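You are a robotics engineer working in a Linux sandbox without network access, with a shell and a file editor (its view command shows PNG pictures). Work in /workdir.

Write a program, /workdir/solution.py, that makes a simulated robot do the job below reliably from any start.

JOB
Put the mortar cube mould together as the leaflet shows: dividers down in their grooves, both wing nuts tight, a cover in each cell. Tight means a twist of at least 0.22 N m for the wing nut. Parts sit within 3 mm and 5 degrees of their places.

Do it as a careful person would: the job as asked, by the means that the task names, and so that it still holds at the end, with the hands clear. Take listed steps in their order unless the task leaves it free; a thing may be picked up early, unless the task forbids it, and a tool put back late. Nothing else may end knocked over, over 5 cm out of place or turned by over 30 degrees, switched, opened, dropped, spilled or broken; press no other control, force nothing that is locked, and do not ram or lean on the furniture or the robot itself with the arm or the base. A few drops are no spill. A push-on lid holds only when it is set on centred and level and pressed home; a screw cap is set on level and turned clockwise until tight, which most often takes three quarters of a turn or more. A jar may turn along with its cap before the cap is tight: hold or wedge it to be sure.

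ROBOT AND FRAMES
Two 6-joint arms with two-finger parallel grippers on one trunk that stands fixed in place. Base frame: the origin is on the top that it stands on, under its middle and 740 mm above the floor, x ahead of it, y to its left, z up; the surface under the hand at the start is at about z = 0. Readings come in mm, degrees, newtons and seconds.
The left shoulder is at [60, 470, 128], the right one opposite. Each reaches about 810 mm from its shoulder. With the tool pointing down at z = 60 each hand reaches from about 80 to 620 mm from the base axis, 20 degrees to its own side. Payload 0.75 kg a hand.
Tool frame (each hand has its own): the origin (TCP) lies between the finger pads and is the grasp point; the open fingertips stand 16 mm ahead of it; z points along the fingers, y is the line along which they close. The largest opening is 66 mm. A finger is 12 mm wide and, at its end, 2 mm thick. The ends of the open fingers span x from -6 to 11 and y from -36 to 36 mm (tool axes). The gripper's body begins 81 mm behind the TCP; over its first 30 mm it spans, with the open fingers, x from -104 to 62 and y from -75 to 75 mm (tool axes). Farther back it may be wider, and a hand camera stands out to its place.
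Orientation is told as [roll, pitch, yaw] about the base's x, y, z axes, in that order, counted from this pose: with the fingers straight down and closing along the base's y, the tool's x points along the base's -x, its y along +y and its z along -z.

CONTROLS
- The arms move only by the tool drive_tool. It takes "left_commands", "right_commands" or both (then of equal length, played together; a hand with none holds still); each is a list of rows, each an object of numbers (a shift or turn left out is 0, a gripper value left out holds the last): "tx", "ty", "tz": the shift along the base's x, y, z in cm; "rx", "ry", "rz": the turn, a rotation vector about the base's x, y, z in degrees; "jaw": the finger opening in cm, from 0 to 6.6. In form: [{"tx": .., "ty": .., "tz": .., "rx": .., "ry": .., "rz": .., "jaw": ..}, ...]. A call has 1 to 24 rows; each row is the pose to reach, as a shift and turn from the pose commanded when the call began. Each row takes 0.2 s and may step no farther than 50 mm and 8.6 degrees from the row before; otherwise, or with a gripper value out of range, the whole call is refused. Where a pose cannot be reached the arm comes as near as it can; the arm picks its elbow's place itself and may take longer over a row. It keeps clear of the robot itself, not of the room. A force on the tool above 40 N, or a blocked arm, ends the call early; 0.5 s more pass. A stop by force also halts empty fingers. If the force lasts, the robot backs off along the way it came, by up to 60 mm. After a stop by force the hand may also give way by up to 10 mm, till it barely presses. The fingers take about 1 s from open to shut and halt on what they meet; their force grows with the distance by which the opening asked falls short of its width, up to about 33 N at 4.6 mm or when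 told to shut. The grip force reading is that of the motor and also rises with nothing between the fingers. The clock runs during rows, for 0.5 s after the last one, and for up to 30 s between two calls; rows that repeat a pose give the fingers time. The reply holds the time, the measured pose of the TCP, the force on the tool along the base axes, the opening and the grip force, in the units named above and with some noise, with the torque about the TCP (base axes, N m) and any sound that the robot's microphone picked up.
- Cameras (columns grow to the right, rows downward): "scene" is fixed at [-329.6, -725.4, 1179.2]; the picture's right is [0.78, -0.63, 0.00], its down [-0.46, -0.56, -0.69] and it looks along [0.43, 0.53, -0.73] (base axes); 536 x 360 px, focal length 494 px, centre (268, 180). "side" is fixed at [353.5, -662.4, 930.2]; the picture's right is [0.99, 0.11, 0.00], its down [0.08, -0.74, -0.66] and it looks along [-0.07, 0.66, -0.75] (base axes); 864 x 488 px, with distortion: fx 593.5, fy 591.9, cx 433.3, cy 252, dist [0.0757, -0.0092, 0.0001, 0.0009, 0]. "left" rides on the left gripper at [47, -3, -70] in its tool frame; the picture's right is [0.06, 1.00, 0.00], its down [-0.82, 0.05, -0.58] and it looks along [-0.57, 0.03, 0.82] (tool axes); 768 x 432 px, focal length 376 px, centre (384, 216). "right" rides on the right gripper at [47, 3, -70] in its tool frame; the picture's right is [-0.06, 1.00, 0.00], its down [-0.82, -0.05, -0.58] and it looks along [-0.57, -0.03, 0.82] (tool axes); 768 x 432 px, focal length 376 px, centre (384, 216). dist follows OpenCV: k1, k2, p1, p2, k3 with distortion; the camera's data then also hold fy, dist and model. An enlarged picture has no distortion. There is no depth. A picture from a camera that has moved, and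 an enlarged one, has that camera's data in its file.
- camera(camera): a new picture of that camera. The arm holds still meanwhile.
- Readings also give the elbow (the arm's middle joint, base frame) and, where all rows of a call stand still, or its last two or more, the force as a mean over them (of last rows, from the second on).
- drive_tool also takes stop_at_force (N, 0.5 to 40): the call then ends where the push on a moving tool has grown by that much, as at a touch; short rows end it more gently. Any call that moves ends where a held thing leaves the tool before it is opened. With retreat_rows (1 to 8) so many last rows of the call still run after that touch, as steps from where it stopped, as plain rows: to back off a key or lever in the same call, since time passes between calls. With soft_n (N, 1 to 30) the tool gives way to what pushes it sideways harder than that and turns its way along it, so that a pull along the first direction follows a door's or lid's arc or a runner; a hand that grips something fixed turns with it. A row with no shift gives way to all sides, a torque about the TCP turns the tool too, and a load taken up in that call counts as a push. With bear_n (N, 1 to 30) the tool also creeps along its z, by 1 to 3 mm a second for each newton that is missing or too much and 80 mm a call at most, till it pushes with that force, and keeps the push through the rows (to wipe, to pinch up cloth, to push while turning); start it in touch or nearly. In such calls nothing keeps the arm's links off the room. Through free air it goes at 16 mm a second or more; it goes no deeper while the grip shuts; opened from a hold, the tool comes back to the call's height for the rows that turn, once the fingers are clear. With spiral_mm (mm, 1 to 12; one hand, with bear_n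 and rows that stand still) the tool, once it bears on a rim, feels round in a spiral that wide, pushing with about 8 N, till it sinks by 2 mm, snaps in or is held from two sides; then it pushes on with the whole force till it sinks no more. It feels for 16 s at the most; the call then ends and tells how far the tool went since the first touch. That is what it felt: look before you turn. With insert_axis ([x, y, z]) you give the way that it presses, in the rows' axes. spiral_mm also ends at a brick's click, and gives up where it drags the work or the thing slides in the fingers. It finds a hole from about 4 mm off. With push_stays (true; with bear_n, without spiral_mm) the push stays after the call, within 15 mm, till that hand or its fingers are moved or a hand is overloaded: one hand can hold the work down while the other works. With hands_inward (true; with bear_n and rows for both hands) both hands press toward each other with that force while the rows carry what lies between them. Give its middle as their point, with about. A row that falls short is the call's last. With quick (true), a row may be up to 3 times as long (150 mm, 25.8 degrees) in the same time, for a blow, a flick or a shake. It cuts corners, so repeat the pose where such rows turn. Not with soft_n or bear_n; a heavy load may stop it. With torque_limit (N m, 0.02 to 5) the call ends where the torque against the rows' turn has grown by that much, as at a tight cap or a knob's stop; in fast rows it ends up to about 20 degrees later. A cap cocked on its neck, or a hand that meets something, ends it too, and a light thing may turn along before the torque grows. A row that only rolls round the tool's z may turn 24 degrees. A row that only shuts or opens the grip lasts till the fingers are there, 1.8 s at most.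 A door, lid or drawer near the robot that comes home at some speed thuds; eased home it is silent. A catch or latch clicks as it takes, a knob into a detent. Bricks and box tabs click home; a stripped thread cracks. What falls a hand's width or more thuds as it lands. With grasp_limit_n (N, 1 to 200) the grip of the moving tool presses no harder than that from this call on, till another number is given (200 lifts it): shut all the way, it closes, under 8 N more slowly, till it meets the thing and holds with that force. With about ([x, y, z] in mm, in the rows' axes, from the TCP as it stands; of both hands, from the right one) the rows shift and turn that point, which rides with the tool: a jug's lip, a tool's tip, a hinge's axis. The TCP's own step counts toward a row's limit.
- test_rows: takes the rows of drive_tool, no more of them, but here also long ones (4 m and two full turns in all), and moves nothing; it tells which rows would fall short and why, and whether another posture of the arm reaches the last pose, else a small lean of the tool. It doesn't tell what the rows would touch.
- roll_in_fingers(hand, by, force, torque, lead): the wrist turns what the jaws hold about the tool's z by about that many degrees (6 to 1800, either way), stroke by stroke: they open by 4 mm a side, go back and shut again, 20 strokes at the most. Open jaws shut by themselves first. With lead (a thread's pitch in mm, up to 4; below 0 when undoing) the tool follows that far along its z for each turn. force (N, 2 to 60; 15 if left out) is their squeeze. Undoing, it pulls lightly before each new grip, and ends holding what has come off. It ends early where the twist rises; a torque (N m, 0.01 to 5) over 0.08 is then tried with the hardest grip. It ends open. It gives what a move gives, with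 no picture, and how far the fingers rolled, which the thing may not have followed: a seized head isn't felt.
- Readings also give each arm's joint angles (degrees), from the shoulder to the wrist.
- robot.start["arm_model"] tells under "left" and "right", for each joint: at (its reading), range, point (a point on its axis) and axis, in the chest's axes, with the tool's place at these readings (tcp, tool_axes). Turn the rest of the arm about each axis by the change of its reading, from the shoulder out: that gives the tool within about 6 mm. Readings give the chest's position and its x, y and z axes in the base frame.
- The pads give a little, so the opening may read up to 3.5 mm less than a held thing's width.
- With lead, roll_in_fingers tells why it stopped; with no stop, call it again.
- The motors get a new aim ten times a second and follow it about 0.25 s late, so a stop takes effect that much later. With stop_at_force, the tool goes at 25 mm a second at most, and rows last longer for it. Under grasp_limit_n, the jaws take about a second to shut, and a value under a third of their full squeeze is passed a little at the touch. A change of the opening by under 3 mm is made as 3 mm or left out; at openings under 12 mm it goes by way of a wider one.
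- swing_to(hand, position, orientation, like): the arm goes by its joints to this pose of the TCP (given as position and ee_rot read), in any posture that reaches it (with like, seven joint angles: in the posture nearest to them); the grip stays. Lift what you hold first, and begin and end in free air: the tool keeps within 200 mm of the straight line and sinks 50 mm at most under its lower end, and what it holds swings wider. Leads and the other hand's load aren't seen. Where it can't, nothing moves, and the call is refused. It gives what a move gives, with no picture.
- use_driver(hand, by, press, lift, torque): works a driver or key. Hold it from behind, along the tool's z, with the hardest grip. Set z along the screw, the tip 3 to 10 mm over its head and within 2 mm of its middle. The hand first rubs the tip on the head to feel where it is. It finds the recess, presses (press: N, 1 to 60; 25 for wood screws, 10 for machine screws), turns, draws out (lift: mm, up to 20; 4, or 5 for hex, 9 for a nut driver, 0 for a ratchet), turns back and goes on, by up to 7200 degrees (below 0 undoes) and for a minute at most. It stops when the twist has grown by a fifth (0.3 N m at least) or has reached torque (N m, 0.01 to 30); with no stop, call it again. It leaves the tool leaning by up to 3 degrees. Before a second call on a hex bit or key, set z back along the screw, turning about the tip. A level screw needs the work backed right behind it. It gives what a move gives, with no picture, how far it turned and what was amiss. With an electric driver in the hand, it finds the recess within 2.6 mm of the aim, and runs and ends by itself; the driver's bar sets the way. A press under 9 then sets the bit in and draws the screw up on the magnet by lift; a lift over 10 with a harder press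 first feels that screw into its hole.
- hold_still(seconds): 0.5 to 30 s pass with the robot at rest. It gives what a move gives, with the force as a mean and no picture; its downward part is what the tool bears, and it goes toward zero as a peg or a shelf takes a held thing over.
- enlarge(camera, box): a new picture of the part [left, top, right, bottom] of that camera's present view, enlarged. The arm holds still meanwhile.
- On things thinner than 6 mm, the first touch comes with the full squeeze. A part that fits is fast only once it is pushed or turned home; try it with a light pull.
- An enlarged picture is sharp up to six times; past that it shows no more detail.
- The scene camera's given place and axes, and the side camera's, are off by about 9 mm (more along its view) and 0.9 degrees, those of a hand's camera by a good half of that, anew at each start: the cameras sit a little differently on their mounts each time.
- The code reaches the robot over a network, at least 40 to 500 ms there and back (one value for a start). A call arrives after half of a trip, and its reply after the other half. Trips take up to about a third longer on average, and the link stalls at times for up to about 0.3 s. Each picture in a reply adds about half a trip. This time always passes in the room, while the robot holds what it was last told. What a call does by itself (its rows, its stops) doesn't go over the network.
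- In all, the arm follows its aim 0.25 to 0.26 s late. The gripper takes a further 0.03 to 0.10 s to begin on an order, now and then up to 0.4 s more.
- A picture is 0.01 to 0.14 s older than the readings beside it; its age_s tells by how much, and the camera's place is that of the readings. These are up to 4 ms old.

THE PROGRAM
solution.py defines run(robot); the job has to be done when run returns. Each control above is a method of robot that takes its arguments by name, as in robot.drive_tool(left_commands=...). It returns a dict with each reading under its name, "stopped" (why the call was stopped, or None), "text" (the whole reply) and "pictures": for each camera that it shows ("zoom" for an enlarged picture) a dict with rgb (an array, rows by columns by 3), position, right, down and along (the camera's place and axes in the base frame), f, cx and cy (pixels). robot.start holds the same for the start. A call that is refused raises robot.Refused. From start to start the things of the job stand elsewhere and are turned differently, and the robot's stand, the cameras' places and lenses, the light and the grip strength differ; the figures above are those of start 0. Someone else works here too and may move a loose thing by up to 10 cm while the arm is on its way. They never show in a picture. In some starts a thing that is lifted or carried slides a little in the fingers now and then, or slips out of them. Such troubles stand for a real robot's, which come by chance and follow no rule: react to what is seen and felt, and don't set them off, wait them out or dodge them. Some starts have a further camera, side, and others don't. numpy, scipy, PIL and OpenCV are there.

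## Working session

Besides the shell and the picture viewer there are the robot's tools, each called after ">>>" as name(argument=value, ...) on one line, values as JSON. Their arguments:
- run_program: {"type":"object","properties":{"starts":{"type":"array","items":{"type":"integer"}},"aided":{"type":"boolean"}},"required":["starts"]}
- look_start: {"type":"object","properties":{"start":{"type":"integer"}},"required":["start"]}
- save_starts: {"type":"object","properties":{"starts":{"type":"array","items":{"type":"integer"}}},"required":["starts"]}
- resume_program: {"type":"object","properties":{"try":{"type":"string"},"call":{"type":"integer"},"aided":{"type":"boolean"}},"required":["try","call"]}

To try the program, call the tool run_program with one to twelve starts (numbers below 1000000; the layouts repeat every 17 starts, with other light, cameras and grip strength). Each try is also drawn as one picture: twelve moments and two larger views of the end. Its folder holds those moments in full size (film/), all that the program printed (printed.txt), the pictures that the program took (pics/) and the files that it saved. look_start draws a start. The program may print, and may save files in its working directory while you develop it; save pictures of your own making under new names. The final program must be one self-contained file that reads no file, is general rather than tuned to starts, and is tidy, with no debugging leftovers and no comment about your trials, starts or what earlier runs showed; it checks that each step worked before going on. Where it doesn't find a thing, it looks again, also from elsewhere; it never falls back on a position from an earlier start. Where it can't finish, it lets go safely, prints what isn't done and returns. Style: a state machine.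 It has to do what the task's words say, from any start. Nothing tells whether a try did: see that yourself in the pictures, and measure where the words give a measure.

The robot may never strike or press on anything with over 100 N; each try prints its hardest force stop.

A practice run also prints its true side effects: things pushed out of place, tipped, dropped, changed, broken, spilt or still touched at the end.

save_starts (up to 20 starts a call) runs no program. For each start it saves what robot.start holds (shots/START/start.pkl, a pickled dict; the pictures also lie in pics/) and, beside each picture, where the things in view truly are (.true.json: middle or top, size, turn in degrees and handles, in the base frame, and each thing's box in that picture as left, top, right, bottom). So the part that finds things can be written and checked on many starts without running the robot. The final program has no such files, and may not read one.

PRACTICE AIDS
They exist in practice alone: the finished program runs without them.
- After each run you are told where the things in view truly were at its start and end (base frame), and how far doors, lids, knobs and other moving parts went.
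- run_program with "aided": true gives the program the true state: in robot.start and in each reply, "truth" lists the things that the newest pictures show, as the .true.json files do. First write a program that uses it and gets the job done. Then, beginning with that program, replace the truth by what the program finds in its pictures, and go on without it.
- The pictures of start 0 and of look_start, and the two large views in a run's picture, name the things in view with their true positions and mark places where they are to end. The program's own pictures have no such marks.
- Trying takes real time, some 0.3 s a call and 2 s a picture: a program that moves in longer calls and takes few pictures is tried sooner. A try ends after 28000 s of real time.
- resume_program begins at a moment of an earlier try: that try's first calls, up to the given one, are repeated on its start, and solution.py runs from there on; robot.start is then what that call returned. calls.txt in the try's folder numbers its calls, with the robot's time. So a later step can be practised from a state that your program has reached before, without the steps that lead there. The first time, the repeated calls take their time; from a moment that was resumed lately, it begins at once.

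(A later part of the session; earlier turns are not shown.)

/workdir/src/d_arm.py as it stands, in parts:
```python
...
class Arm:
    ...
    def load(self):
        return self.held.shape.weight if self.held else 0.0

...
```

```bash
cd /workdir; cat src/c_vision.py src/d_arm.py
```

```text
# ---------------------------------------------------------------- fitting shapes to pictures


class Pose:
    """A rigid transform that a fit may change; sigma is its doubt in its own axes (mm, degrees)."""

    def __init__(self, T, sigma):
        self.expect(T, sigma)

    def expect(self, T, sigma):
        self.T, self.prior = T.copy(), T.copy()
        sigma = np.asarray(sigma, float)
        self.sigma = np.repeat(sigma, 3) if len(sigma) == 2 else sigma
        self.spread = np.diag(self.sigma ** 2)

    @property
    def doubt(self):
        return np.sqrt(np.diag(self.spread))


def chained(chain):
    T = np.eye(4)
    for link in chain:
        T = T @ (link.T if isinstance(link, Pose) else link)
    return T


class Body:
    """A shape at the end of a chain of transforms."""

    def __init__(self, shape, *chain):
        self.shape, self.chain = shape, chain

    @property
    def T(self):
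        return chained(self.chain)


def paints(rgb):
    """How much each colour looks like each kind of surface, from 0 to 1."""
    r, g, b = np.moveaxis(np.asarray(rgb, np.float32) + 3, -1, 0)
    warm, yellow, blue = np.log(r / g), np.log(g / b), np.log(b / r)

    def above(value, limit, width):
        return np.clip((value - limit) / width + 0.5, 0, 1)

    return {
        "orange": above(warm, 0.52, 0.2) * above(yellow, 0.25, 0.2),
        "brass": above(yellow, 0.55, 0.3) * above(-warm, -0.52, 0.2),
        "wood": above(-blue, 0.3, 0.2) * above(-warm, -0.55, 0.2),
        "blue": above(blue, 0.3, 0.2),
        "grey": above(-np.abs(blue), -0.45, 0.2),
        "dark": above(-np.abs(blue), -0.3, 0.2) * above(-g, -130, 60),
    }


class View:
    """One picture, the chain that leads to its camera, and what stands in it."""

    def __init__(self, picture, *chain):
        rgb = picture["rgb"]
        self.f, self.centre = picture["f"], np.array([picture["cx"], picture["cy"]]) - 0.5
        if np.any(picture.get("dist", 0)):
            lens = np.array([[self.f, 0, self.centre[0]], [0, picture.get("fy", self.f), self.centre[1]], [0, 0, 1]])
            plain = lens.copy()
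            plain[1, 1] = self.f
            rgb = cv2.undistort(rgb, lens, np.asarray(picture["dist"], float), None, plain)
        self.rgb, self.chain = rgb, chain
        self.size = np.array(rgb.shape[1::-1])
        self.bodies, self.screens = [], []
        self._levels = {}

    @property
    def T(self):
        return chained(self.chain)

    def level(self, step):
        """The picture, smoothed for reading it at steps of so many pixels."""
        if step not in self._levels:
            self._levels[step] = cv2.GaussianBlur(self.rgb.astype(np.float32), (0, 0), 0.6 * step)
        return self._levels[step]

    def project(self, points):
        local = carry(inv(self.T), points)
        depth = np.maximum(local[..., 2], 1e-3)
        return self.centre + self.f * local[..., :2] / depth[..., None], depth

    def inside(self, pixels, margin=2):
        return np.all((pixels > margin) & (pixels < self.size - 1 - margin), -1)

    def hidden(self, points, but=()):
        eye, hidden = self.T[:3, 3], np.zeros(len(points), bool)
        for body in self.bodies + self.screens:
            if body not in but:
                back = inv(body.T)
                hidden |= body.shape.hides(carry(back, points), carry(back, eye))
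        return hidden

    def read(self, pixels, step=1):
        pixels = pixels.astype(np.float32)
        return cv2.remap(self.level(step), pixels[..., 0], pixels[..., 1], cv2.INTER_LINEAR,
                         borderMode=cv2.BORDER_REPLICATE)


def camera_frame(picture):
    R = np.array([picture["right"], picture["down"], picture["along"]], float).T
    u, _, v = np.linalg.svd(R)
    return frame(picture["position"], u @ v)


class Edges:
    """The edge samples of one body that one view should show, and what it shows near them."""

    PEAKS = 4

    def __init__(self, view, body, spacing=5.0):
        self.view, self.body = view, body
        T, camera = body.T, view.T
        eye = carry(inv(T), camera[:3, 3])
        s, run = body.shape.edges_for(eye)
        ray = unit(eye - s[:, 0])
        front = np.einsum("nkj,nj->nk", s[:, 2:4], ray) > 0.03
        pixels, depth = view.project(carry(T, s[:, 0]))
        tangent = view.project(carry(T, s[:, 0] + 0.1 * s[:, 1]))[0] - pixels
        keep = front.any(1) & (depth > 15) & view.inside(pixels) & (norm(np.cross(s[:, 1], ray), axis=1) > 0.2)
        stride = norm(np.diff(pixels, axis=0, prepend=pixels[:1]), axis=1).clip(0, spacing)
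        keep &= np.diff(np.floor(np.cumsum(stride) / spacing + 1e-6), prepend=-1) > 0
        index = np.flatnonzero(keep)
        if len(index):
            lifted = s[index, 0] + 0.15 * unit(s[index, 2] + s[index, 3]) + 0.6 * ray[index]
            index = index[~view.hidden(carry(T, lifted))]
        self.index, self.local, self.run = index, s[index, 0], run[index]
        self.pixels, self.scale = pixels[index], view.f / depth[index]
        self.tangent = unit(tangent[index])
        self.normal = self.tangent[:, ::-1] * [-1, 1]
        reach = [np.sum((view.project(carry(T, self.local + 0.1 * s[index, k]))[0] - self.pixels) * self.normal, 1)
                 for k in (4, 5)]
        self.painted = [np.any([front[index, k] & (side * reach[k] > 0) for k in (0, 1)], 0) for side in (-1, 1)]

    def __len__(self):
        return len(self.index)

    def offsets(self):
        """How far each sample has moved across its edge since it was laid out, in pixels."""
        return np.sum((self.view.project(carry(self.body.T, self.local))[0] - self.pixels) * self.normal, 1)

    def slopes(self, columns, count):
        """Change of those offsets with each free number of the poses."""
        points, camera = carry(self.body.T, self.local), self.view.T
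        local = carry(inv(camera), points)
        g = np.c_[self.normal, -np.sum(self.normal * local[:, :2], 1) / local[:, 2]]
        g = (g * (self.view.f / local[:, 2:])) @ camera[:3, :3].T
        J = np.zeros((len(self), count))
        for chain, sign in ((self.body.chain, 1), (self.view.chain, -1)):
            for k, link in enumerate(chain):
                if isinstance(link, Pose) and link in columns:
                    W = chained(chain[:k + 1])
                    block = np.c_[g @ W[:3, :3], np.radians(np.cross(points - W[:3, 3], g) @ W[:3, :3])]
                    J[:, columns[link]] += sign * block[:, link.sigma > 0]
        return J

    def search(self, reach):
        """Find the colour steps within reach pixels across each sample."""
        self.step = step = int(np.clip(2 ** np.ceil(np.log2(max(reach / 24, 1))), 1, 8))
        half = int(reach / step) + 4
        across = np.arange(-half, half + 1) * step
        line = self.pixels[:, None] + across[:, None] * self.normal[:, None]
        colour = np.mean([self.view.read(line + t * step * self.tangent[:, None], step) for t in (-1.6, 0, 1.6)], 0)
        level = np.sqrt(colour + 10)
        change = np.zeros(colour.shape[:2])
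        change[:, 1:-1] = norm(level[:, 2:] - level[:, :-2], axis=2)
        change[~self.view.inside(line, 0)] = 0
        strength = change ** 2 / (change ** 2 + 0.6 ** 2)
        paint = paints(colour)[self.body.shape.paint]
        for side, painted in zip((2, -2), self.painted):
            strength[painted] *= 0.15 + 0.85 * np.roll(paint[painted], side, 1)
        left, right = np.roll(change, 1, 1), np.roll(change, -1, 1)
        strength[(change <= left) | (change < right) | (change < 0.15)] = 0
        strength[:, :2] = strength[:, -2:] = 0
        place = across + step * 0.5 * (right - left) / np.maximum(2 * change - left - right, 1e-6)
        best = np.argsort(-strength * (1 - 0.3 * np.abs(across) / across[-1]), 1)[:, :self.PEAKS]
        self.strength = np.take_along_axis(strength, best, 1)
        self.found = np.where(self.strength > 0, np.take_along_axis(place, best, 1), 1e3)
        self.tolerance = np.hypot(0.7 * step, 0.2 * self.scale)
        shared = np.bincount(self.run)[self.run]
        self.weight = 1 / ((0.4 * step) ** 2 + shared * ((0.2 * step) ** 2 + (0.08 * self.scale) ** 2))

    def matches(self):
        """For each sample, from 0 to 1, how well the picture shows an edge where it now lies."""
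        miss = (self.found - self.offsets()[:, None]) / (1.5 * self.tolerance[:, None])
        return (np.minimum(self.strength * 1.6, 1) * np.exp(-0.5 * miss ** 2)).max(1)


class Fit:
    """Moves the given poses till the edges of the views' bodies lie on the pictures' edges."""

    def __init__(self, views, poses, rounds=3, spacing=5.0, reach=90):
        self.columns, self.count = {}, 0
        for pose in poses:
            free = int(np.sum(pose.sigma > 0))
            self.columns[pose] = slice(self.count, self.count + free)
            self.count += free
        self.sigma = np.concatenate([p.sigma[p.sigma > 0] for p in poses] + [[]])
        self.random = np.random.default_rng(0)
        spread = np.diag(self.sigma ** 2)
        for k in range(rounds):
            self.edges = [e for v in views for b in v.bodies if len(e := Edges(v, b, spacing))]
            if not self.edges:
                return
            J = [e.slopes(self.columns, self.count) for e in self.edges]
            doubts = [np.sqrt(np.einsum("ij,ij->i", j @ spread, j)) for j in J]
            for e, doubt in zip(self.edges, doubts):
                e.search(np.clip(2.5 * np.percentile(doubt, 80) + 0.6 * e.scale.mean(), 5, reach))
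            if self.count:
                covariance = self._solve(np.vstack(J), np.concatenate(doubts), spread, 24 if k == 0 else 6)
                spread = 0.02 * spread + 9 * covariance
        for pose, columns in self.columns.items():
            pose.spread = np.zeros((6, 6))
            pose.spread[np.ix_(pose.sigma > 0, pose.sigma > 0)] = covariance[columns, columns]

    def _solve(self, J, doubt, spread, tries):
        found, strength, tolerance, weight = (
            np.concatenate([getattr(e, name) for e in self.edges])
            for name in ("found", "strength", "tolerance", "weight"))
        away = np.concatenate([step_between(p.prior, p.T)[p.sigma > 0] for p in self.columns])
        prior = self.sigma ** -2
        worth = 0.25 * np.sqrt(np.minimum(weight * tolerance ** 2, 1))

        def likeness(steps, width):
            miss = (found - (steps @ J.T)[..., None]) / width[:, None]
            return strength * np.exp(-0.5 * np.minimum(miss * miss, 60))

        def score(steps, width):
            return 4 * likeness(steps, width).max(-1) @ worth - 0.5 * (away + steps) ** 2 @ prior

        def improve(steps, width):
            like = likeness(steps, width)
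            total = like.sum(-1)
            aim = (like * found).sum(-1) / np.maximum(total, 1e-12)
            w = weight * (tolerance / width) ** 2 * total / (total + 0.25)
            H = np.array([(J.T * row) @ J for row in w]) + np.diag(prior)
            return np.linalg.solve(H, ((w * aim) @ J - prior * away)[..., None])[..., 0], H

        root = np.linalg.cholesky(spread + 1e-12 * np.eye(self.count))
        draws = self.random.standard_normal((12 * tries, self.count)) @ root.T
        draws = draws[np.argsort(-score(draws, np.hypot(tolerance, 0.3 * doubt)))[:tries]]
        steps = np.vstack([np.zeros(self.count), draws])
        for part in (0.5, 0.35, 0.25, 0.17, 0.11, 0.07, 0.04, 0.02):
            steps = improve(steps, np.hypot(tolerance, part * doubt))[0]
        steps = np.vstack([np.zeros(self.count), steps])
        steps = steps[np.argsort(-score(steps, 1.5 * tolerance))[:3]]
        for part in (1.5, 1.2, 1, 1, 1):
            steps, H = improve(steps, part * tolerance)
        best = np.argmax(score(steps, tolerance))
        for pose, columns in self.columns.items():
            step = np.zeros(6)
            step[pose.sigma > 0] = steps[best, columns]
            pose.T = nudge(pose.T, step)
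        return np.linalg.inv(H[best])

    def support(self, shape=None, link=None, view=None):
        """The share of the chosen edges that the pictures confirm, and their length in mm."""
        chosen = [e for e in self.edges if shape in (None, e.body.shape) and view in (None, e.view)
                  and (link is None or any(link is other for other in e.body.chain))]
        if not chosen:
            return 0.0, 0.0
        length = np.concatenate([5 / e.scale for e in chosen])
        return float(np.concatenate([e.matches() for e in chosen]).mean()), float(length.sum())

# ---------------------------------------------------------------- the arms

UPPER_ARM, FOREARM, HAND = np.array([59.57, 0, 300.04]), 300.0, 199.75
FULL_OPENING = 66.0


def spin(axis, degrees):
    c, s = np.cos(np.radians(degrees)), np.sin(np.radians(degrees))
    return np.array([[c, 0, s], [0, 1, 0], [-s, 0, c]] if axis is Y else [[c, -s, 0], [s, c, 0], [0, 0, 1]])


def links(q):
    """From the shoulder: the tool's frame, and a point on each joint's axis with that axis."""
    upper = spin(Z, q[0]) @ spin(Y, q[1])
    lower = upper @ spin(Y, q[2])
    rolled = lower @ spin(Z, q[3])
    R = rolled @ spin(Y, q[4]) @ spin(Z, q[5])
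    elbow = upper @ UPPER_ARM
    wrist = elbow + FOREARM * lower[:, 2]
    return (frame(wrist + HAND * R[:, 2], R), np.array([0 * Z, 0 * Z, elbow, wrist, wrist, wrist]),
            np.array([Z, upper[:, 1], upper[:, 1], lower[:, 2], rolled[:, 1], R[:, 2]]))


def joints_of(T):
    """The joint angles, elbow up, that bring the tool nearest to T, from the shoulder."""
    wrist, upper = T[:3, 3] - HAND * T[:3, 2], norm(UPPER_ARM)
    cos = np.clip((wrist @ wrist - upper ** 2 - FOREARM ** 2) / (2 * upper * FOREARM), -1, 1)
    bend, crank = np.arccos(cos), np.arctan2(UPPER_ARM[0], UPPER_ARM[2])
    lean = np.arctan2(np.hypot(*wrist[:2]), wrist[2]) - np.arctan2(FOREARM * np.sin(bend), upper + FOREARM * cos)
    q = np.degrees([np.arctan2(wrist[1], wrist[0]), lean - crank, bend + crank])
    M = (spin(Z, q[0]) @ spin(Y, q[1] + q[2])).T @ T[:3, :3]
    return np.r_[q, np.degrees([np.arctan2(M[1, 2], M[0, 2]), np.arccos(np.clip(M[2, 2], -1, 1)),
                                np.arctan2(M[2, 1], -M[2, 0])])]


def torques(q, load=0.0):
    """What the arm's weight and a load at the tool put on each joint, in N m."""
    T, points, axes = links(q)
    weights = ((7.8, 0.65 * points[2], 2), (7.4, 0.45 * points[2] + 0.55 * points[3], 3),
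               (7.8, carry(T, (-12, 0, -115)), 6), (load, T[:3, 3], 6))
    total = np.zeros(6)
    for weight, (x, y, _), count in weights:
        lever = (x - points[:, 0]) * axes[:, 1] - (y - points[:, 1]) * axes[:, 0]
        total[:count] += weight * lever[:count] / 1000
    return total


class Calibration:
    """Where a hand truly is for given joint readings, learnt from its camera's pictures.

    Its numbers: the joints' offsets, their give under weight, the shoulder's pose, the tool's pose.
    """

    SIGMA = np.r_[[3] * 6, 0, [0.2] * 5, [7] * 3, [0.4] * 3, [1.5] * 3, [0.4] * 3]
    FLOOR = np.diag(np.repeat([0.4, 0.1], 3) ** 2)

    def __init__(self, shoulder):
        self.shoulder, self.sightings = shoulder, []
        self.errors, self.spread = np.zeros(24), np.eye(24)

    def _parts(self, q, load):
        offsets, give, base, tool = np.split(self.errors * self.SIGMA, 4)
        return offsets + give * torques(q, load), nudge(frame(self.shoulder), base), nudge(np.eye(4), tool)

    def pose(self, q, load=0.0):
        bend, base, tool = self._parts(q, load)
        return base @ links(q + bend)[0] @ tool

    def joints(self, T, load=0.0):
        _, base, tool = self._parts(np.zeros(6), 0)
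        q = joints_of(inv(base) @ T @ inv(tool))
        return q - self._parts(q - self.errors[:6] * self.SIGMA[:6], load)[0]

    def slopes(self, q):
        T, points, axes = links(q + self._parts(q, 0)[0])
        p, R = T[:3, 3], T[:3, :3]

        def turning(points, axes):
            return np.c_[np.radians(np.cross(axes, p - points)) @ R, axes @ R].T

        joints = turning(points, axes)
        shifts = np.r_[R.T, np.zeros((3, 3))]
        return np.c_[joints, joints * torques(q), shifts, turning(0, np.eye(3)), np.eye(6)] * self.SIGMA

    def doubt(self, q):
        J = self.slopes(q)
        return np.sqrt(np.diag(J @ self.spread @ J.T + self.FLOOR))

    def learn(self, q, hand):
        self.sightings.append((q, hand.T, np.linalg.inv(hand.spread + self.FLOOR)))
        for _ in range(3 if len(self.sightings) < 8 else 1):
            H, pull = np.eye(24), -self.errors
            for q, T, weight in self.sightings:
                J, miss = self.slopes(q), step_between(self.pose(q), T)
                if len(self.sightings) > 5:
                    weight = weight / (1 + miss @ weight @ miss / 30)
                H, pull = H + J.T @ weight @ J, pull + J.T @ weight @ miss
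            self.spread = np.linalg.inv(H)
            self.errors = self.errors + self.spread @ pull


class Arm:
    """One arm. Its joints stick till their aim is a band ahead, so every move aims that much beyond."""

    LOW, HIGH = np.array([-165, -95, 26, -160, 15, -168]), np.array([165, 67, 165, 160, 122, 168])
    STIFFNESS = np.array([4.0, 2.1, 3.0, 0.7, 1.4, 0.4])
    JOINT_STEP = np.array([4.0, 4.0, 4.5, 7.0, 6.0, 7.5])

    def __init__(self, robot, name):
        self.robot, self.name, self.side = robot, name, 1 if name == "left" else -1
        self.shoulder = np.array([60.0, 470.0 * self.side, 128.0])
        self.calibration = Calibration(self.shoulder)
        self.offset, self.hand = np.eye(4), Pose(np.eye(4), (1, 1))
        self.held, self.jaw = None, FULL_OPENING
        self.read(robot.start)
        self.aim = self.q - self.sag(self.q)
        self.mount = Pose(inv(shifted(links(self.q)[0], self.shoulder)) @ camera_frame(robot.start["pictures"][name]),
                          (3.5, 3.5, 5, 0.35, 0.35, 0.35))

    def read(self, reply):
        R = Rotation.from_euler("xyz", reply[self.name + "_ee_rot"], degrees=True).as_matrix() @ DOWN
        self.q = joints_of(frame(reply[self.name + "_position"] - self.shoulder, R))
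        self.gap, self.stopped = reply[self.name + "_finger_gap"], reply["stopped"]
        self.force, self.torque = np.array(reply[self.name + "_force"]), np.array(reply[self.name + "_torque"])
        self.hand.T = self.T

    @property
    def load(self):
        return self.held.shape.weight if self.held else 0.0

    def pose_at(self, q):
        T = self.calibration.pose(q, self.load)
        return frame(T[:3, 3] + self.offset[:3, 3], self.offset[:3, :3] @ T[:3, :3])

    @property
    def T(self):
        return self.pose_at(self.q)

    def seen_at(self, T):
        """Take T as the hand's true pose, here and nearby."""
        model = self.calibration.pose(self.q, self.load)
        self.offset, self.hand.T = frame(T[:3, 3] - model[:3, 3], T[:3, :3] @ model[:3, :3].T), T

    def joints(self, T):
        plain = frame(T[:3, 3] - self.offset[:3, 3], self.offset[:3, :3].T @ T[:3, :3])
        return self.calibration.joints(plain, self.load)

    def room(self, q):
        """How many degrees the joint nearest to its limit has left."""
        return min((q - self.LOW).min(), (self.HIGH - q).min())

    def band(self, q):
        return np.array([0.12, 0.35 + 0.1 * abs(torques(q, self.load)[1]), 0.42, 0.18, 0.23, 0.17])

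    def sag(self, q):
        weight = torques(q)
        return (torques(q, self.load) - weight) / self.STIFFNESS + weight * [0, 0.2, 0.1, 0, 0, 0]

    def send(self, aims, jaw=None, **options):
        """Play joint aims, one for each row or more where a step is too long. False if stopped."""
        rows, last = [], self.aim
        for aim in aims:
            step = step_between(links(last)[0], links(aim)[0])
            rolls = norm(step[:5]) < 1e-3
            count = int(abs(step[5]) / 23 if rolls else max(norm(step[:3]) / 47, norm(step[3:]) / 8.2)) + 1
            rows += list(np.linspace(last, aim, count + 1)[1:])
            last = aim
        self.jaw = self.jaw if jaw is None else jaw
        for first in range(0, len(rows), 24):
            start, commands = links(self.aim)[0], []
            for self.aim in rows[first:first + 24]:
                T = links(self.aim)[0]
                values = np.r_[(T[:3, 3] - start[:3, 3]) / 10, turn_of(T[:3, :3] @ start[:3, :3].T), self.jaw / 10]
                commands.append(dict(zip(("tx", "ty", "tz", "rx", "ry", "rz", "jaw"), map(float, values))))
            self.read(self.robot.drive_tool(**{self.name + "_commands": commands}, **options))
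            if self.stopped:
                self.aim = self.q - self.sag(self.q)
                return False
        return True

    def follow(self, path, jaw=None, relax=True, free=True, **options):
        """Move through joint angles, one set for each row.

        With relax the joints end unstrained. A free move is one that touches nothing:
        what it falls short by is then put down to the model and not to a push.
        """
        path = np.array([self.q, *path])
        moving = np.ptp(path, axis=0) > 0.04
        ways = np.sign(np.diff(path, axis=0)) * moving
        ways = np.vstack([ways[:1], ways])
        aims = [q - self.sag(q) + way * self.band(q) for q, way in zip(path, ways)]
        aims += [aims[-1], path[-1] - self.sag(path[-1])] if relax else []
        before = self.q
        if not self.send(aims, jaw, **options):
            return False
        if free:
            band, neutral = self.band(self.q), self.q - self.sag(self.q)
            slid = (ways[-1] * (self.q - before) > 0.3) | (np.ptp(path, axis=0) > 3)
            self.aim = neutral + np.where(slid, 0 if relax else ways[-1] * band,
                                          np.clip(self.aim - neutral, -band, band))
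        return True

    @staticmethod
    def eased(count):
        """Shares of a way for about so many rows at full speed, with a gentle start and end."""
        steps = np.ones(int(np.ceil(count)))
        steps = np.r_[0.5, steps, 0.55, 0.2] if count > 1.5 else steps if count > 0 else np.ones(1)
        return np.cumsum(steps) / steps.sum()

    def line(self, T, speed=100.0):
        """Joint angles along the straight way to T, at a speed in mm a second."""
        start = self.T
        step = step_between(start, T)
        count = max(norm(step[:3]) / (0.2 * speed), np.max(np.abs(self.joints(T) - self.q) / self.JOINT_STEP))
        return [self.joints(nudge(start, share * step)) for share in self.eased(count)]

    def slide(self, T, speed=100.0, **how):
        return self.follow(self.line(T, speed), **how)

    def miss(self, T):
        """How far the hand is from T: the shift along the base's axes and the turn in degrees."""
        now = self.T
        return T[:3, 3] - now[:3, 3], norm(turn_of(T[:3, :3] @ now[:3, :3].T))

    def settle(self, T, within=1.0, tries=4):
        for _ in range(tries):
            shift, twist = self.miss(T)
            if norm(shift) < within and twist < 0.4 + 0.3 * within:
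                break
            self.slide(T, 40)

    def grip(self, jaw, **options):
        """Open or shut the fingers where the hand is."""
        self.send([self.aim], jaw, **options)

    def wait(self, seconds=0.5):
        self.read(self.robot.hold_still(seconds=seconds))


def gripper(hand, gap):
    return [Body(shape, hand, frame(Y * side * gap / 2)) for side, shape in FINGERS.items()] + [Body(PALM, hand)]
```

```bash
cd /workdir; cat src/e_bench.py src/f_plan.py exp/hooks.py
```

```text
# ---------------------------------------------------------------- what stands on the bench


class Trouble(Exception):
    """A step did not work out."""


class Part(Body):
    """A thing at its pose on the bench, on the plate or in a hand; rest tells which way up it lies."""

    def __init__(self, shape, T, sigma, rest=np.eye(4)):
        self.shape, self.pose, self.fitted = shape, Pose(T, sigma), False
        self.put(T, sigma, rest=rest)

    def put(self, T, sigma, on=None, rest=np.eye(4)):
        """T is told in the base frame; on is the pose that carries it from now on."""
        self.on, self.rest = on, rest
        self.pose.expect((inv(on.T) if on else np.eye(4)) @ T @ inv(rest), sigma)
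        self.chain = (on, self.pose, rest) if on else (self.pose, rest)

    def loosen(self, least):
        """Let the next fit move it by its present doubt, or by so many mm and degrees at least."""
        self.pose.expect(self.pose.T, np.maximum(self.pose.doubt, np.repeat(least, 3)) * (self.pose.sigma > 0))


def flatly(shift, twist):
    """The doubt of a thing that stands on something level."""
    return shift, shift, 0, 0, 0, twist


class Obstacles:
    """Points on everything that a hand must keep clear of."""

    def __init__(self, bodies):
        self.points = np.vstack([carry(b.T, b.shape.skin) for b in bodies])

    def gap(self, bodies, within=25.0, floor=True):
        for body in bodies:
            T, shape = body.T, body.shape
            near = self.points[norm(self.points - carry(T, shape.middle), axis=1) < shape.radius + within]
            within = shape.distance(carry(inv(T), near), within)
            if floor:
                within = min(within, carry(T, shape.points)[:, 2].min())
        return within


class Bench:
    """The robot's knowledge of the things around it, and the looks that keep it true."""

    def __init__(self, robot):
        self.robot = robot
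        self.arms = [Arm(robot, "left"), Arm(robot, "right")]
        self.parts, self.fixtures = [], [Body(POST, np.eye(4))]
        self.overhead = Pose(camera_frame(robot.start["pictures"]["scene"]), (11, 0.7))

    def all(self, shape):
        return [p for p in self.parts if p.shape is shape]

    def obstacles(self, but=()):
        held = [arm.held for arm in self.arms]
        return Obstacles([b for b in self.parts + self.fixtures if b not in but and b not in held])

    def hand_view(self, arm, box=None):
        reply = self.robot.enlarge(camera=arm.name, box=box) if box else self.robot.camera(camera=arm.name)
        view = View(reply["pictures"]["zoom" if box else arm.name], arm.hand, arm.mount)
        view.bodies, view.screens = list(self.parts), gripper(arm.hand, arm.gap)[:2] + self.fixtures
        return view

    def find_camera(self, arm):
        """Learn how a hand's camera sits from the fingers in its pictures."""
        views = []
        for jaw in (36, 10, FULL_OPENING):
            arm.grip(jaw)
            views.append(View(self.robot.camera(camera=arm.name)["pictures"][arm.name], arm.mount))
            views[-1].bodies = gripper(np.eye(4), arm.gap)[:2]
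        return Fit(views, [arm.mount], rounds=4)

    def look(self, arm, loose=(), more=(), rounds=3):
        """Fit the hand and the things in sight to a new picture. The loose things keep the doubt they were given."""
        doubt = 1.5 * arm.calibration.doubt(arm.q) + np.repeat([0.5, 0.1], 3) * (1 + arm.load / 2)
        arm.hand.expect(arm.T, doubt)
        views = [self.hand_view(arm), *more]
        shown = [p for p in self.parts if p in loose or any(len(Edges(v, p, 12)) > 3 for v in views)]
        for part in shown:
            if part not in loose:
                part.loosen((0.15, 0.1))
        fit = Fit(views, [arm.hand] + [p.pose for p in shown], rounds)
        hand = arm.hand.T
        if not arm.held and fit.support()[0] > 0.5 and arm.hand.doubt[3:].max() < 0.2:
            arm.calibration.learn(arm.q, arm.hand)
        arm.seen_at(hand)
        return fit

    def travel(self, arm, T, jaw=None):
        """Take the hand, and what it holds, to T over everything in the way."""
        obstacles, goal = self.obstacles(), arm.joints(T)

        def gap(q):
            hand = arm.pose_at(q)
            bodies = gripper(hand, max(arm.gap, jaw or 0))
            return obstacles.gap(bodies + ([Body(arm.held.shape, hand, *arm.held.chain[1:])] if arm.held else []))

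        ends, routes = (gap(arm.q), gap(goal)), []
        for lift in (0, 6, 12, 20, 30):
            high = lift * np.array([0, -1, 0, 0, 1, 0])
            marks = np.array([arm.q, arm.q + high, goal + high, goal]).clip(arm.LOW - 5, arm.HIGH + 2)
            way = np.r_[0, np.cumsum(np.max(np.abs(np.diff(marks, axis=0)) / arm.JOINT_STEP, 1) + 1e-6)]

            def at(shares):
                return np.array([np.interp(shares * way[-1], way, column) for column in marks.T]).T

            points = at(np.linspace(0, 1, int(2 * way[-1]) + 3)[1:-1])
            wanted = np.minimum(20, np.minimum(*[0.8 * end + 1.5 * np.max(np.abs(points - q) * [1, 1, 1, .5, .5, .3], 1)
                                                 for end, q in zip(ends, (arm.q, goal))]))
            routes.append((min(gap(q) - least for q, least in zip(points, wanted)), at(arm.eased(way[-1]))))
            if routes[-1][0] >= 0:
                break
        spare, path = max(routes, key=lambda route: route[0])
        if spare < -8:
            raise Trouble("no clear way for the %s hand" % arm.name)
        if not arm.follow(path, jaw):
            raise Trouble("the %s hand was stopped: %s" % (arm.name, arm.stopped))

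    def gaze(self, arm, point, roll, distance, tilt=0.0):
        """A pose in which the hand's camera faces a point; roll and tilt count from the way there."""
        x, y, _ = point - arm.shoulder
        R = spin(Z, np.degrees(np.arctan2(y, x))) @ spin(Y, -tilt) @ spin(Z, roll) @ DOWN
        return frame(point - R @ carry(arm.mount.T, Z * distance), R)

# ---------------------------------------------------------------- how to take a part

PAD = np.array([4.0, 0, 8])
APPROACH = 45.0


class Grip:
    """A way to hold a part: the hand's pose in the part's frame, and the width between the pads."""

    def __init__(self, point, closing, tilt, width, slack, cost):
        along = turn(closing * tilt) @ -Z
        R = np.c_[np.cross(closing, along), closing, along]
        self.T, self.width, self.opening = frame(point - R @ PAD, R), width, min(width + slack, FULL_OPENING)
        self.cost = cost + (tilt / 25) ** 2


def grips_of(shape):
    def family(point, headings, width, slack, tilts=range(-50, 51, 10), cost=0.0):
        return [Grip(np.array(point, float), spin(Z, heading) @ X, tilt, width, slack, cost)
                for heading in headings for tilt in tilts]

    if shape is WALL:
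        return family((0, 0, 34), (90, 270), 14, 16)
    if shape is DIVIDER:
        return family((0, 0, 39), (0, 180), 6, 13) + family((0, 0, 43), (90, 270), 57, 9, cost=1.5)
    if shape is COLLAR:
        return [g for side in (-1, 1) for g in family((0, side * 31.45, 12), (90, 270), 4, 16)]
    if shape is SPACER:
        return family((0, 0, 12), range(0, 360, 20), 22, 16)
    if shape is COVER:
        return family((0, 0, 31), range(0, 360, 30), 20, 18)
    return family((0, 0, 19), (0, 180), 44, 14, range(-55, 56, 5))


GRIPS = {shape: grips_of(shape) for shape in (WALL, DIVIDER, COLLAR, SPACER, COVER, NUT)}


class Seat:
    """Where a part is to go: its poses that count as right, and how far below its entry it rests."""

    def __init__(self, poses, depth, on=None):
        self.poses, self.depth, self.on = poses, depth, on

    def places(self):
        return [self.on.T @ T if self.on else T for T in self.poses]


class Planner:
    """Chooses the arm, the grip and the pose at the seat that leave the most room."""

    def __init__(self, bench, part):
        self.bench, self.part = bench, part
        self.obstacles, self.own = bench.obstacles(but=[part]), Obstacles([Body(part.shape, np.eye(4))])
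        self.grips = [g for g in GRIPS[part.shape] if self.own.gap([Body(PALM, g.T)], floor=False) > 5]

    def strain(self, arm, grip, hands):
        """The cost of having the open hand at each of these poses; infinite where it cannot be."""
        cost = 0.0
        for hand in hands:
            q = arm.joints(hand)
            if arm.room(q) < 0:
                return np.inf
            cost = max(cost, (8 / (q[2] - 20)) ** 2 + 3 / (arm.room(q) + 3) + (8 / q[4]) ** 2)
        for hand in hands:
            *fingers, palm = gripper(hand, grip.opening)
            gaps = self.obstacles.gap(fingers, floor=False), self.obstacles.gap([palm])
            if gaps[0] < 1.5 or gaps[1] < 5 or min(carry(f.T, f.shape.points)[:, 2].min() for f in fingers) < 0.5:
                return np.inf
            cost += (3 / gaps[0]) ** 2 / len(hands) + (12 / gaps[1]) ** 2 / len(hands)
        return cost

    def taking(self, arm, grip, T):
        hand = T @ grip.T
        return self.strain(arm, grip, [hand, hand @ frame(-Z * 20), hand @ frame(-Z * APPROACH)])

    def setting(self, arm, grip, T, depth):
        hand = T @ grip.T
        low = shifted(hand, Z * self.early(grip))
        return self.strain(arm, grip, [low, shifted(hand, Z * (depth + 8)), low @ frame(-Z * 30)])

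    def early(self, grip):
        """How far above its seat the part is let go."""
        return 18.0 if self.part.shape is DIVIDER and grip.width > 50 else 0.0

    def best(self, T, seat, bound=np.inf):
        """The cheapest (cost, arm, grip, number of the seat's pose) from the pose T to the seat."""
        best, places = (bound, None, None, None), seat.places()
        for grip in sorted(self.grips, key=lambda g: g.cost):
            for arm in self.bench.arms:
                if grip.cost < best[0] and (cost := grip.cost + self.taking(arm, grip, T)) < best[0]:
                    for number, place in enumerate(places):
                        total = cost + self.setting(arm, grip, place, seat.depth)
                        if total < best[0]:
                            best = total, arm, grip, number
        return best
import pickle, time
np.set_printoptions(precision=2,suppress=True,linewidth=200)
KIND={'mould plate':PLATE,'mould wall':WALL,'divider':DIVIDER,'filling collar':COLLAR,'spacer':SPACER,'wing nut':NUT,'cell cover':COVER,'slotted block':RACK}
def draw(fit,view,k=1):
    im=(255*(view.rgb/255.)**0.75).astype(np.uint8); im=cv2.resize(im,None,fx=k,fy=k,interpolation=cv2.INTER_CUBIC)
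    for e in fit.edges:
        if e.view is view:
            p=view.project(carry(e.body.T,e.local))[0]
            for (u,v),m in zip(p,e.matches()): cv2.circle(im,(int((u+.5)*k*16-8),int((v+.5)*k*16-8)),14,(0,255,0) if m>.4 else (255,0,0),-1,cv2.LINE_AA,4)
    return im
def true_T(t):
    x,y,z=t['centre']
    if t['name']=='wing nut' and t['tilt']>45: return flat(x,y,t['yaw'],z)@frame(R=turn(X*90))@frame((0,0,-12))
    return flat(x,y,t['yaw'],t['foot_top_z'][0])
#HOOKS
COUNT=[0]; LOG=[]
def snap(tag,fit,views=None):
    for v in views or {id(e.view):e.view for e in fit.edges}.values():
        COUNT[0]+=1; cv2.imwrite('%03d_%s.jpg'%(COUNT[0],tag),draw(fit,v)[...,::-1])
def raw(robot,cam,tag,box=None):
    r=robot.enlarge(camera=cam,box=[float(b) for b in box]) if box is not None else robot.camera(camera=cam)
    p=list(r['pictures'].values())[0]; COUNT[0]+=1; cv2.imwrite('%03d_%s.jpg'%(COUNT[0],tag),(255*(p['rgb'][...,::-1]/255.)**.75).astype(np.uint8)); return p
def peek(robot,P,tag,k=6,cam='side'):
    c=robot.start['pictures'][cam]; d=np.array(P)-c['position']; z=d@c['along']; h,w=c['rgb'].shape[:2]
    u=np.clip(c['cx']+c['f']*(d@c['right'])/z,w/k/2,w-w/k/2); v=np.clip(c['cy']+c['f']*(d@c['down'])/z,h/k/2,h-h/k/2)
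    return raw(robot,cam,tag,[u-w/k/2,v-h/k/2,u+w/k/2,v+h/k/2])
LYING=frame((0,0,9),turn(X*90))@frame((0,0,-12))
def from_truth(b,robot):
    for t in robot.start['truth']:
        if t['name'] in KIND:
            s=KIND[t['name']]; b.parts.append(Part(s,true_T(t),flatly(.5,.5),LYING if s is NUT and t['tilt']>45 else np.eye(4)))
    D=b.all(DIVIDER)
    if not b.all(RACK) and len(D)==4:
        c=np.mean([d.T[:3,3] for d in D],0); b.parts.append(Part(RACK,flat(c[0],c[1],yaw_of(D[0].T)),flatly(.5,.5)))
def calibrate(b,arms=None):
    plate=b.all(PLATE)[0].T[:3,3]
    for arm in arms or b.arms:
        f=b.find_camera(arm); print(arm.name,'mount',step_between(arm.mount.prior,arm.mount.T),arm.mount.doubt,np.array(f.support()))
        side=np.array([330,380,0.]) if arm.side>0 else np.array([350,-200,0.])
        for point,roll,dist,tilt in ((side,0,330,0),((plate+side)/2,-50,330,0),(plate,0,300,0),(plate,70,280,20),(side,140,280,0),(plate,-70,260,20),(side,-130,260,0)):
            T=b.gaze(arm,point,roll,dist,tilt)
            if arm.room(arm.joints(T))<0: print('skip'); continue
            b.travel(arm,T); t=time.time(); before=arm.T; f=b.look(arm,rounds=4)
            print(arm.name,'miss',step_between(T,before),'fix',step_between(before,arm.T),np.array(f.support()),'%.1fs'%(time.time()-t))
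        b.travel(arm,b.gaze(arm,np.array([500,470*arm.side,0]),0,400))
```

```bash
cd /workdir; cat exp/skills.py exp/e6.py tools/dev.py tools/common.py tools/sh.py tools/t8.py mk.sh
```

```text
def half_turns(x,y,z,step): return [flat(x,y,a,z) for a in range(0,360,step)]
def seats(plate):
    on=plate.pose
    return dict(walls=[Seat([flat(0,s*PIN_Y,90-90*s,PLATE_TOP)],PIN_TOP-PLATE_TOP,on) for s in (1,-1)],
      dividers=[Seat(half_turns(x,0,PLATE_TOP,180),50,on) for x in GROOVES],
      collar=[Seat(half_turns(0,0,WALL_TOP,180),STUD_TOP-WALL_TOP,on)],
      spacers=[Seat(half_turns(s*STUD_X,0,LUG_TOP,20),STUD_TOP-LUG_TOP,on) for s in (1,-1)],
      covers=[Seat(half_turns(x,0,WALL_TOP-PLUG,90),20+PLUG,on) for x in CELLS])
def scene_view(b,P,k=6):
    c=b.robot.start['pictures']['scene']; v=View(c,b.overhead); h,w=c['rgb'].shape[:2]; u,vv=v.project(np.array([P]))[0][0]
    u=np.clip(u,w/k/2,w-w/k/2); vv=np.clip(vv,h/k/2,h-h/k/2)
    v=View(b.robot.enlarge(camera='scene',box=[float(x) for x in(u-w/k/2,vv-h/k/2,u+w/k/2,vv+h/k/2)])['pictures']['zoom'],b.overhead); v.bodies=list(b.parts); v.screens=[x for a in b.arms for x in gripper(a.hand,a.gap)]+b.fixtures
    return v
def fit_scene(b):
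    P=b.all(PLATE)[0].T[:3,3]; f=Fit([scene_view(b,P,2.5),scene_view(b,P,5)],[b.overhead],rounds=4); print('scene',step_between(b.overhead.prior,b.overhead.T),np.array(f.support()))
def pick(b,arm,part,grip):
    b.travel(arm,part.T@grip.T@frame(-Z*APPROACH),grip.opening)
    part.loosen((1.5,1.5)); was=part.T; f=b.look(arm,[part]); snap('pre',f); print(' look',step_between(was,part.T),np.array(f.support(link=part.pose)))
    T=part.T@grip.T
    arm.slide(T@frame(-Z*12),100); arm.settle(T@frame(-Z*12),1.2,2); arm.slide(T,50); arm.settle(T,1.5,2); print(' at',*arm.miss(T))
    arm.grip(0); arm.wait(); print(' gap',arm.gap,'miss',*arm.miss(T))
    arm.held=part; part.put(arm.T@inv(grip.T),(2,3),arm.hand)
    arm.slide(shifted(arm.T,Z*25),60); print(' F',arm.force)
    was=part.pose.T; f=b.look(arm,[part]); snap('held',f); print(' held',step_between(was,part.pose.T),part.pose.doubt,np.array(f.support(link=part.pose)),'gap',arm.gap)
def hover(b,arm,part,T,tag='hover'):
    part.loosen((.7,1.)); was=part.pose.T; h=arm.T
    b.overhead.expect(b.overhead.T,(.5,.03))
    sv=scene_view(b,part.T[:3,3],4 if part.shape.radius>80 else 6)
    f=b.look(arm,[part],[sv]); snap(tag,f); print(' ',tag,step_between(was,part.pose.T),part.pose.doubt,'hand',step_between(h,arm.T),np.array(f.support(link=part.pose)),np.array(f.support(view=sv)),'off',step_between(T,part.T))
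def insert(b,arm,part,seat,n,early=0,grip=None):
    hand=lambda z:shifted(seat.places()[n],Z*z)@inv(inv(arm.T)@part.T)
    off=lambda:step_between(seat.places()[n],part.T)
    b.travel(arm,hand(seat.depth+10)); hover(b,arm,part,seat.places()[n])
    for k in range(4):
        arm.slide(hand(seat.depth+5),30); arm.settle(hand(seat.depth+5),.7,2)
        if k==0: hover(b,arm,part,seat.places()[n])
        arm.slide(hand(seat.depth+1),20,relax=False); print('  entry',off())
        arm.slide(hand(seat.depth-8),15,relax=False,free=False); print('  in',off(),arm.force)
        if off()[2]<seat.depth-4: break
    else: peek(b.robot,part.T[:3,3],'blocked')
    arm.slide(hand(early-3),30,relax=False,free=False); print('  down',off(),arm.force)
    hover(b,arm,part,seat.places()[n],'down')
    arm.grip(grip.opening); arm.held=None; part.put(seat.places()[n],(1,1),seat.on)
    arm.slide(arm.T@frame(-Z*45),60); f=b.look(arm,[part]); snap('after',f); print('  after',off(),np.array(f.support(link=part.pose))); part.fitted=True
def do(b,shape,seat):
    t=time.time(); plans=[(Planner(b,p).best(p.T,seat),p) for p in b.all(shape) if not p.fitted]
    (cost,arm,grip,n),part=min(plans,key=lambda x:x[0][0])
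    if arm is None: print('no plan',shape.name); return
    print(shape.name,arm.name,'cost %.1f'%cost,'w',grip.width,'tilt %.0f'%angle(grip.T[:3,2],-Z),'plan %.1fs'%(time.time()-t))
    for other in b.arms:
        if other is not arm and abs(other.q[0])>10: b.travel(other,b.gaze(other,np.array([500,470*other.side,0]),0,400))
    pick(b,arm,part,grip); insert(b,arm,part,seat,n,Planner(b,part).early(grip),grip)
def run(robot):
    b=Bench(robot); from_truth(b,robot); calibrate(b); fit_scene(b); S=seats(b.all(PLATE)[0])
    for s in S['walls']: do(b,WALL,s)
    for s in S['dividers']: do(b,DIVIDER,s)
    for s in S['collar']: do(b,COLLAR,s)
    for s in S['spacers']: do(b,SPACER,s)
    for s in S['covers']: do(b,COVER,s)
import sys,time; sys.path.insert(0,'/workdir/tools')
from common import *
for f in sorted(glob.glob('/workdir/src/*.py')): exec(compile(open(f).read(),f,'exec'))
exec(open('/workdir/exp/hooks.py').read())
import pickle, json, glob, os, numpy as np, cv2
def start(i): return pickle.load(open(f'/workdir/shots/{i}/start.pkl','rb'))
def truth(i):
    T=[]
    for f in sorted(glob.glob(f'/workdir/shots/{i}/pics/*.true.json')):
        for t in json.load(open(f))['things']:
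            if not any(t['name']==u['name'] and t['centre']==u['centre'] for u in T): T.append(t)
    return T
def save(name,rgb): cv2.imwrite('/workdir/view/'+name, cv2.cvtColor(np.ascontiguousarray(rgb),cv2.COLOR_RGB2BGR))
def sheet(ims,cols):
    h=max(i.shape[0] for i in ims); w=max(i.shape[1] for i in ims)
    rows=(len(ims)+cols-1)//cols
    S=np.zeros((rows*h,cols*w,3),np.uint8)
    for k,i in enumerate(ims): S[k//cols*h:k//cols*h+i.shape[0],k%cols*w:k%cols*w+i.shape[1]]=i
    return S
import sys,glob,cv2,numpy as np
from common import sheet
run=sys.argv[1]; cols=int(sys.argv[2]); W=int(sys.argv[3]); ims=[]
for n in sys.argv[4:]:
    f=sorted(glob.glob('/workdir/runs/%s*/%03d_*.jpg'%(run,int(n))))[0]; im=cv2.imread(f); im=cv2.resize(im,(W,int(W*im.shape[0]/im.shape[1])),interpolation=cv2.INTER_AREA)
    cv2.putText(im,f.split('/')[-1][:-4],(4,16),0,.55,(0,255,255),1); ims.append(im)
cv2.imwrite('/workdir/view/a.png',sheet(ims,cols))
from dev import *
exec(open('/workdir/exp/skills.py').read())
class Rb: pass
for i in range(17):
    r=Rb(); r.start=start(i); r.start['truth']=truth(i); b=Bench(r); from_truth(b,r); S=seats(b.all(PLATE)[0]); out=''; t=time.time()
    for shape,key in ((WALL,'walls'),(DIVIDER,'dividers'),(COLLAR,'collar'),(SPACER,'spacers'),(COVER,'covers')):
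        out+=' |'
        for seat in S[key]:
            plans=[(Planner(b,p).best(p.T,seat),p) for p in b.all(shape) if not p.fitted]
            (cost,arm,grip,n),part=min(plans,key=lambda x:x[0][0])
            out+=' --' if arm is None else ' %s%.0f%s(%.1f)'%(arm.name[0],angle(grip.T[:3,2],-Z),'e'*(grip.width>50),cost)
            part.put(seat.places()[n or 0],(1,1),seat.on); part.fitted=True
    print(i,out,'%.0fs'%(time.time()-t))
#!/bin/bash
# mk.sh [experiment]: builds solution.py
cd /workdir
if [ -z "$1" ]; then cat src/*.py > solution.py; else cat src/*.py exp/hooks.py $(for e in "$@"; do echo exp/$e.py; done) > solution.py; fi
python -m py_compile solution.py && rm -rf __pycache__
```

View /workdir/start0/pics/000_scene.png

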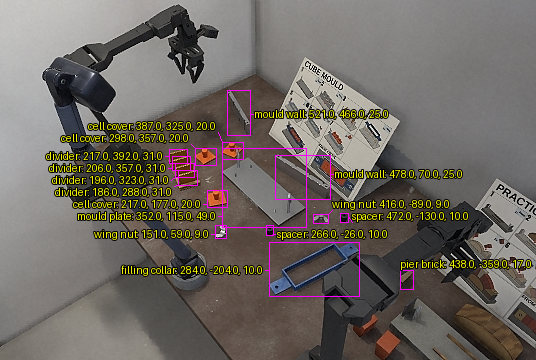

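```bash
cd /workdir; ls view runs start0/pics; python -c "
import json
d=json.load(open('shots/5/pics/'+[f for f in __import__('os').listdir('shots/5/pics') if 'scene.true' in f][0]))
for t in d['things']: print(t)
print({k:v for k,v in d.items() if k!='things'})
"
```

```text
runs:
002_start2
003_start2
005_start2
006_start2
006_start5
007_start2
007_start5
008_start2
009_start2
010_start2
011_start5

start0/pics:
000_left.json
000_left.png
000_right.json
000_right.png
000_scene.json
000_scene.png
000_side.json
000_side.png

view:
a.png
b.png
sc1.png
sc2.png
{'name': 'mould plate', 'centre': [350.0, 113.0, 49.0], 'size': [290.0, 110.0, 97.0], 'yaw': -88.0, 'tilt': 0, 'foot_top_z': [0.0, 97.0], 'box': [216, 125, 318, 226]}
{'name': 'mould wall', 'centre': [476.0, 132.0, 25.0], 'size': [216.0, 14.0, 50.0], 'yaw': 74.0, 'tilt': 0, 'foot_top_z': [0.0, 50.0], 'box': [283, 117, 319, 184]}
{'name': 'mould wall', 'centre': [189.0, 149.0, 25.0], 'size': [216.0, 14.0, 50.0], 'yaw': 98.0, 'tilt': 0, 'foot_top_z': [0.0, 50.0], 'box': [173, 163, 234, 226]}
{'name': 'divider', 'centre': [269.0, 404.0, 31.0], 'size': [6.0, 57.0, 50.0], 'yaw': -94.0, 'tilt': 0, 'foot_top_z': [6.0, 56.0], 'box': [170, 113, 191, 132]}
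{'name': 'divider', 'centre': [266.0, 368.0, 31.0], 'size': [6.0, 57.0, 50.0], 'yaw': -94.0, 'tilt': 0, 'foot_top_z': [6.0, 56.0], 'box': [176, 120, 197, 140]}
{'name': 'divider', 'centre': [264.0, 332.0, 31.0], 'size': [6.0, 57.0, 50.0], 'yaw': -94.0, 'tilt': 0, 'foot_top_z': [6.0, 56.0], 'box': [181, 128, 202, 147]}
{'name': 'divider', 'centre': [261.0, 297.0, 31.0], 'size': [6.0, 57.0, 50.0], 'yaw': -94.0, 'tilt': 0, 'foot_top_z': [6.0, 56.0], 'box': [187, 135, 208, 155]}
{'name': 'filling collar', 'centre': [377.0, -190.0, 10.0], 'size': [282.0, 67.0, 20.0], 'yaw': 0.0, 'tilt': 0, 'foot_top_z': [0.0, 20.0], 'box': [299, 219, 404, 295]}
{'name': 'spacer', 'centre': [65.0, 225.0, 10.0], 'size': [22.0, 22.0, 20.0], 'yaw': 165.0, 'tilt': 0, 'foot_top_z': [0.0, 20.0], 'box': [139, 195, 149, 207]}
{'name': 'spacer', 'centre': [256.0, -289.0, 10.0], 'size': [22.0, 22.0, 20.0], 'yaw': -63.0, 'tilt': 0, 'foot_top_z': [0.0, 20.0], 'box': [337, 309, 349, 324]}
{'name': 'cell cover', 'centre': [365.0, 359.0, 20.0], 'size': [54.0, 54.0, 40.0], 'yaw': 50.0, 'tilt': 0, 'foot_top_z': [0.0, 40.0], 'box': [209, 114, 230, 133]}
{'name': 'cell cover', 'centre': [333.0, 531.0, 20.0], 'size': [54.0, 54.0, 40.0], 'yaw': 25.0, 'tilt': 0, 'foot_top_z': [0.0, 40.0], 'box': [169, 89, 193, 108]}
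{'name': 'cell cover', 'centre': [492.0, 368.0, 20.0], 'size': [54.0, 54.0, 40.0], 'yaw': 143.0, 'tilt': 0, 'foot_top_z': [0.0, 40.0], 'box': [245, 96, 263, 114]}
{'name': 'wing nut', 'centre': [111.0, 33.0, 9.0], 'size': [44.0, 18.0, 24.0], 'yaw': -1.0, 'tilt': 90, 'foot_top_z': [0.0, 18.0], 'box': [191, 238, 210, 253]}
{'name': 'wing nut', 'centre': [180.0, -32.0, 9.0], 'size': [44.0, 18.0, 24.0], 'yaw': -66.0, 'tilt': 90, 'foot_top_z': [0.0, 18.0], 'box': [229, 242, 248, 257]}
{'name': 'pier brick', 'centre': [438.0, -359.0, 17.0], 'size': [78.0, 46.0, 34.0], 'yaw': 93.0, 'tilt': 0, 'foot_top_z': [0.0, 34.0], 'box': [409, 269, 437, 296]}
{'time_s': 0.0}
```

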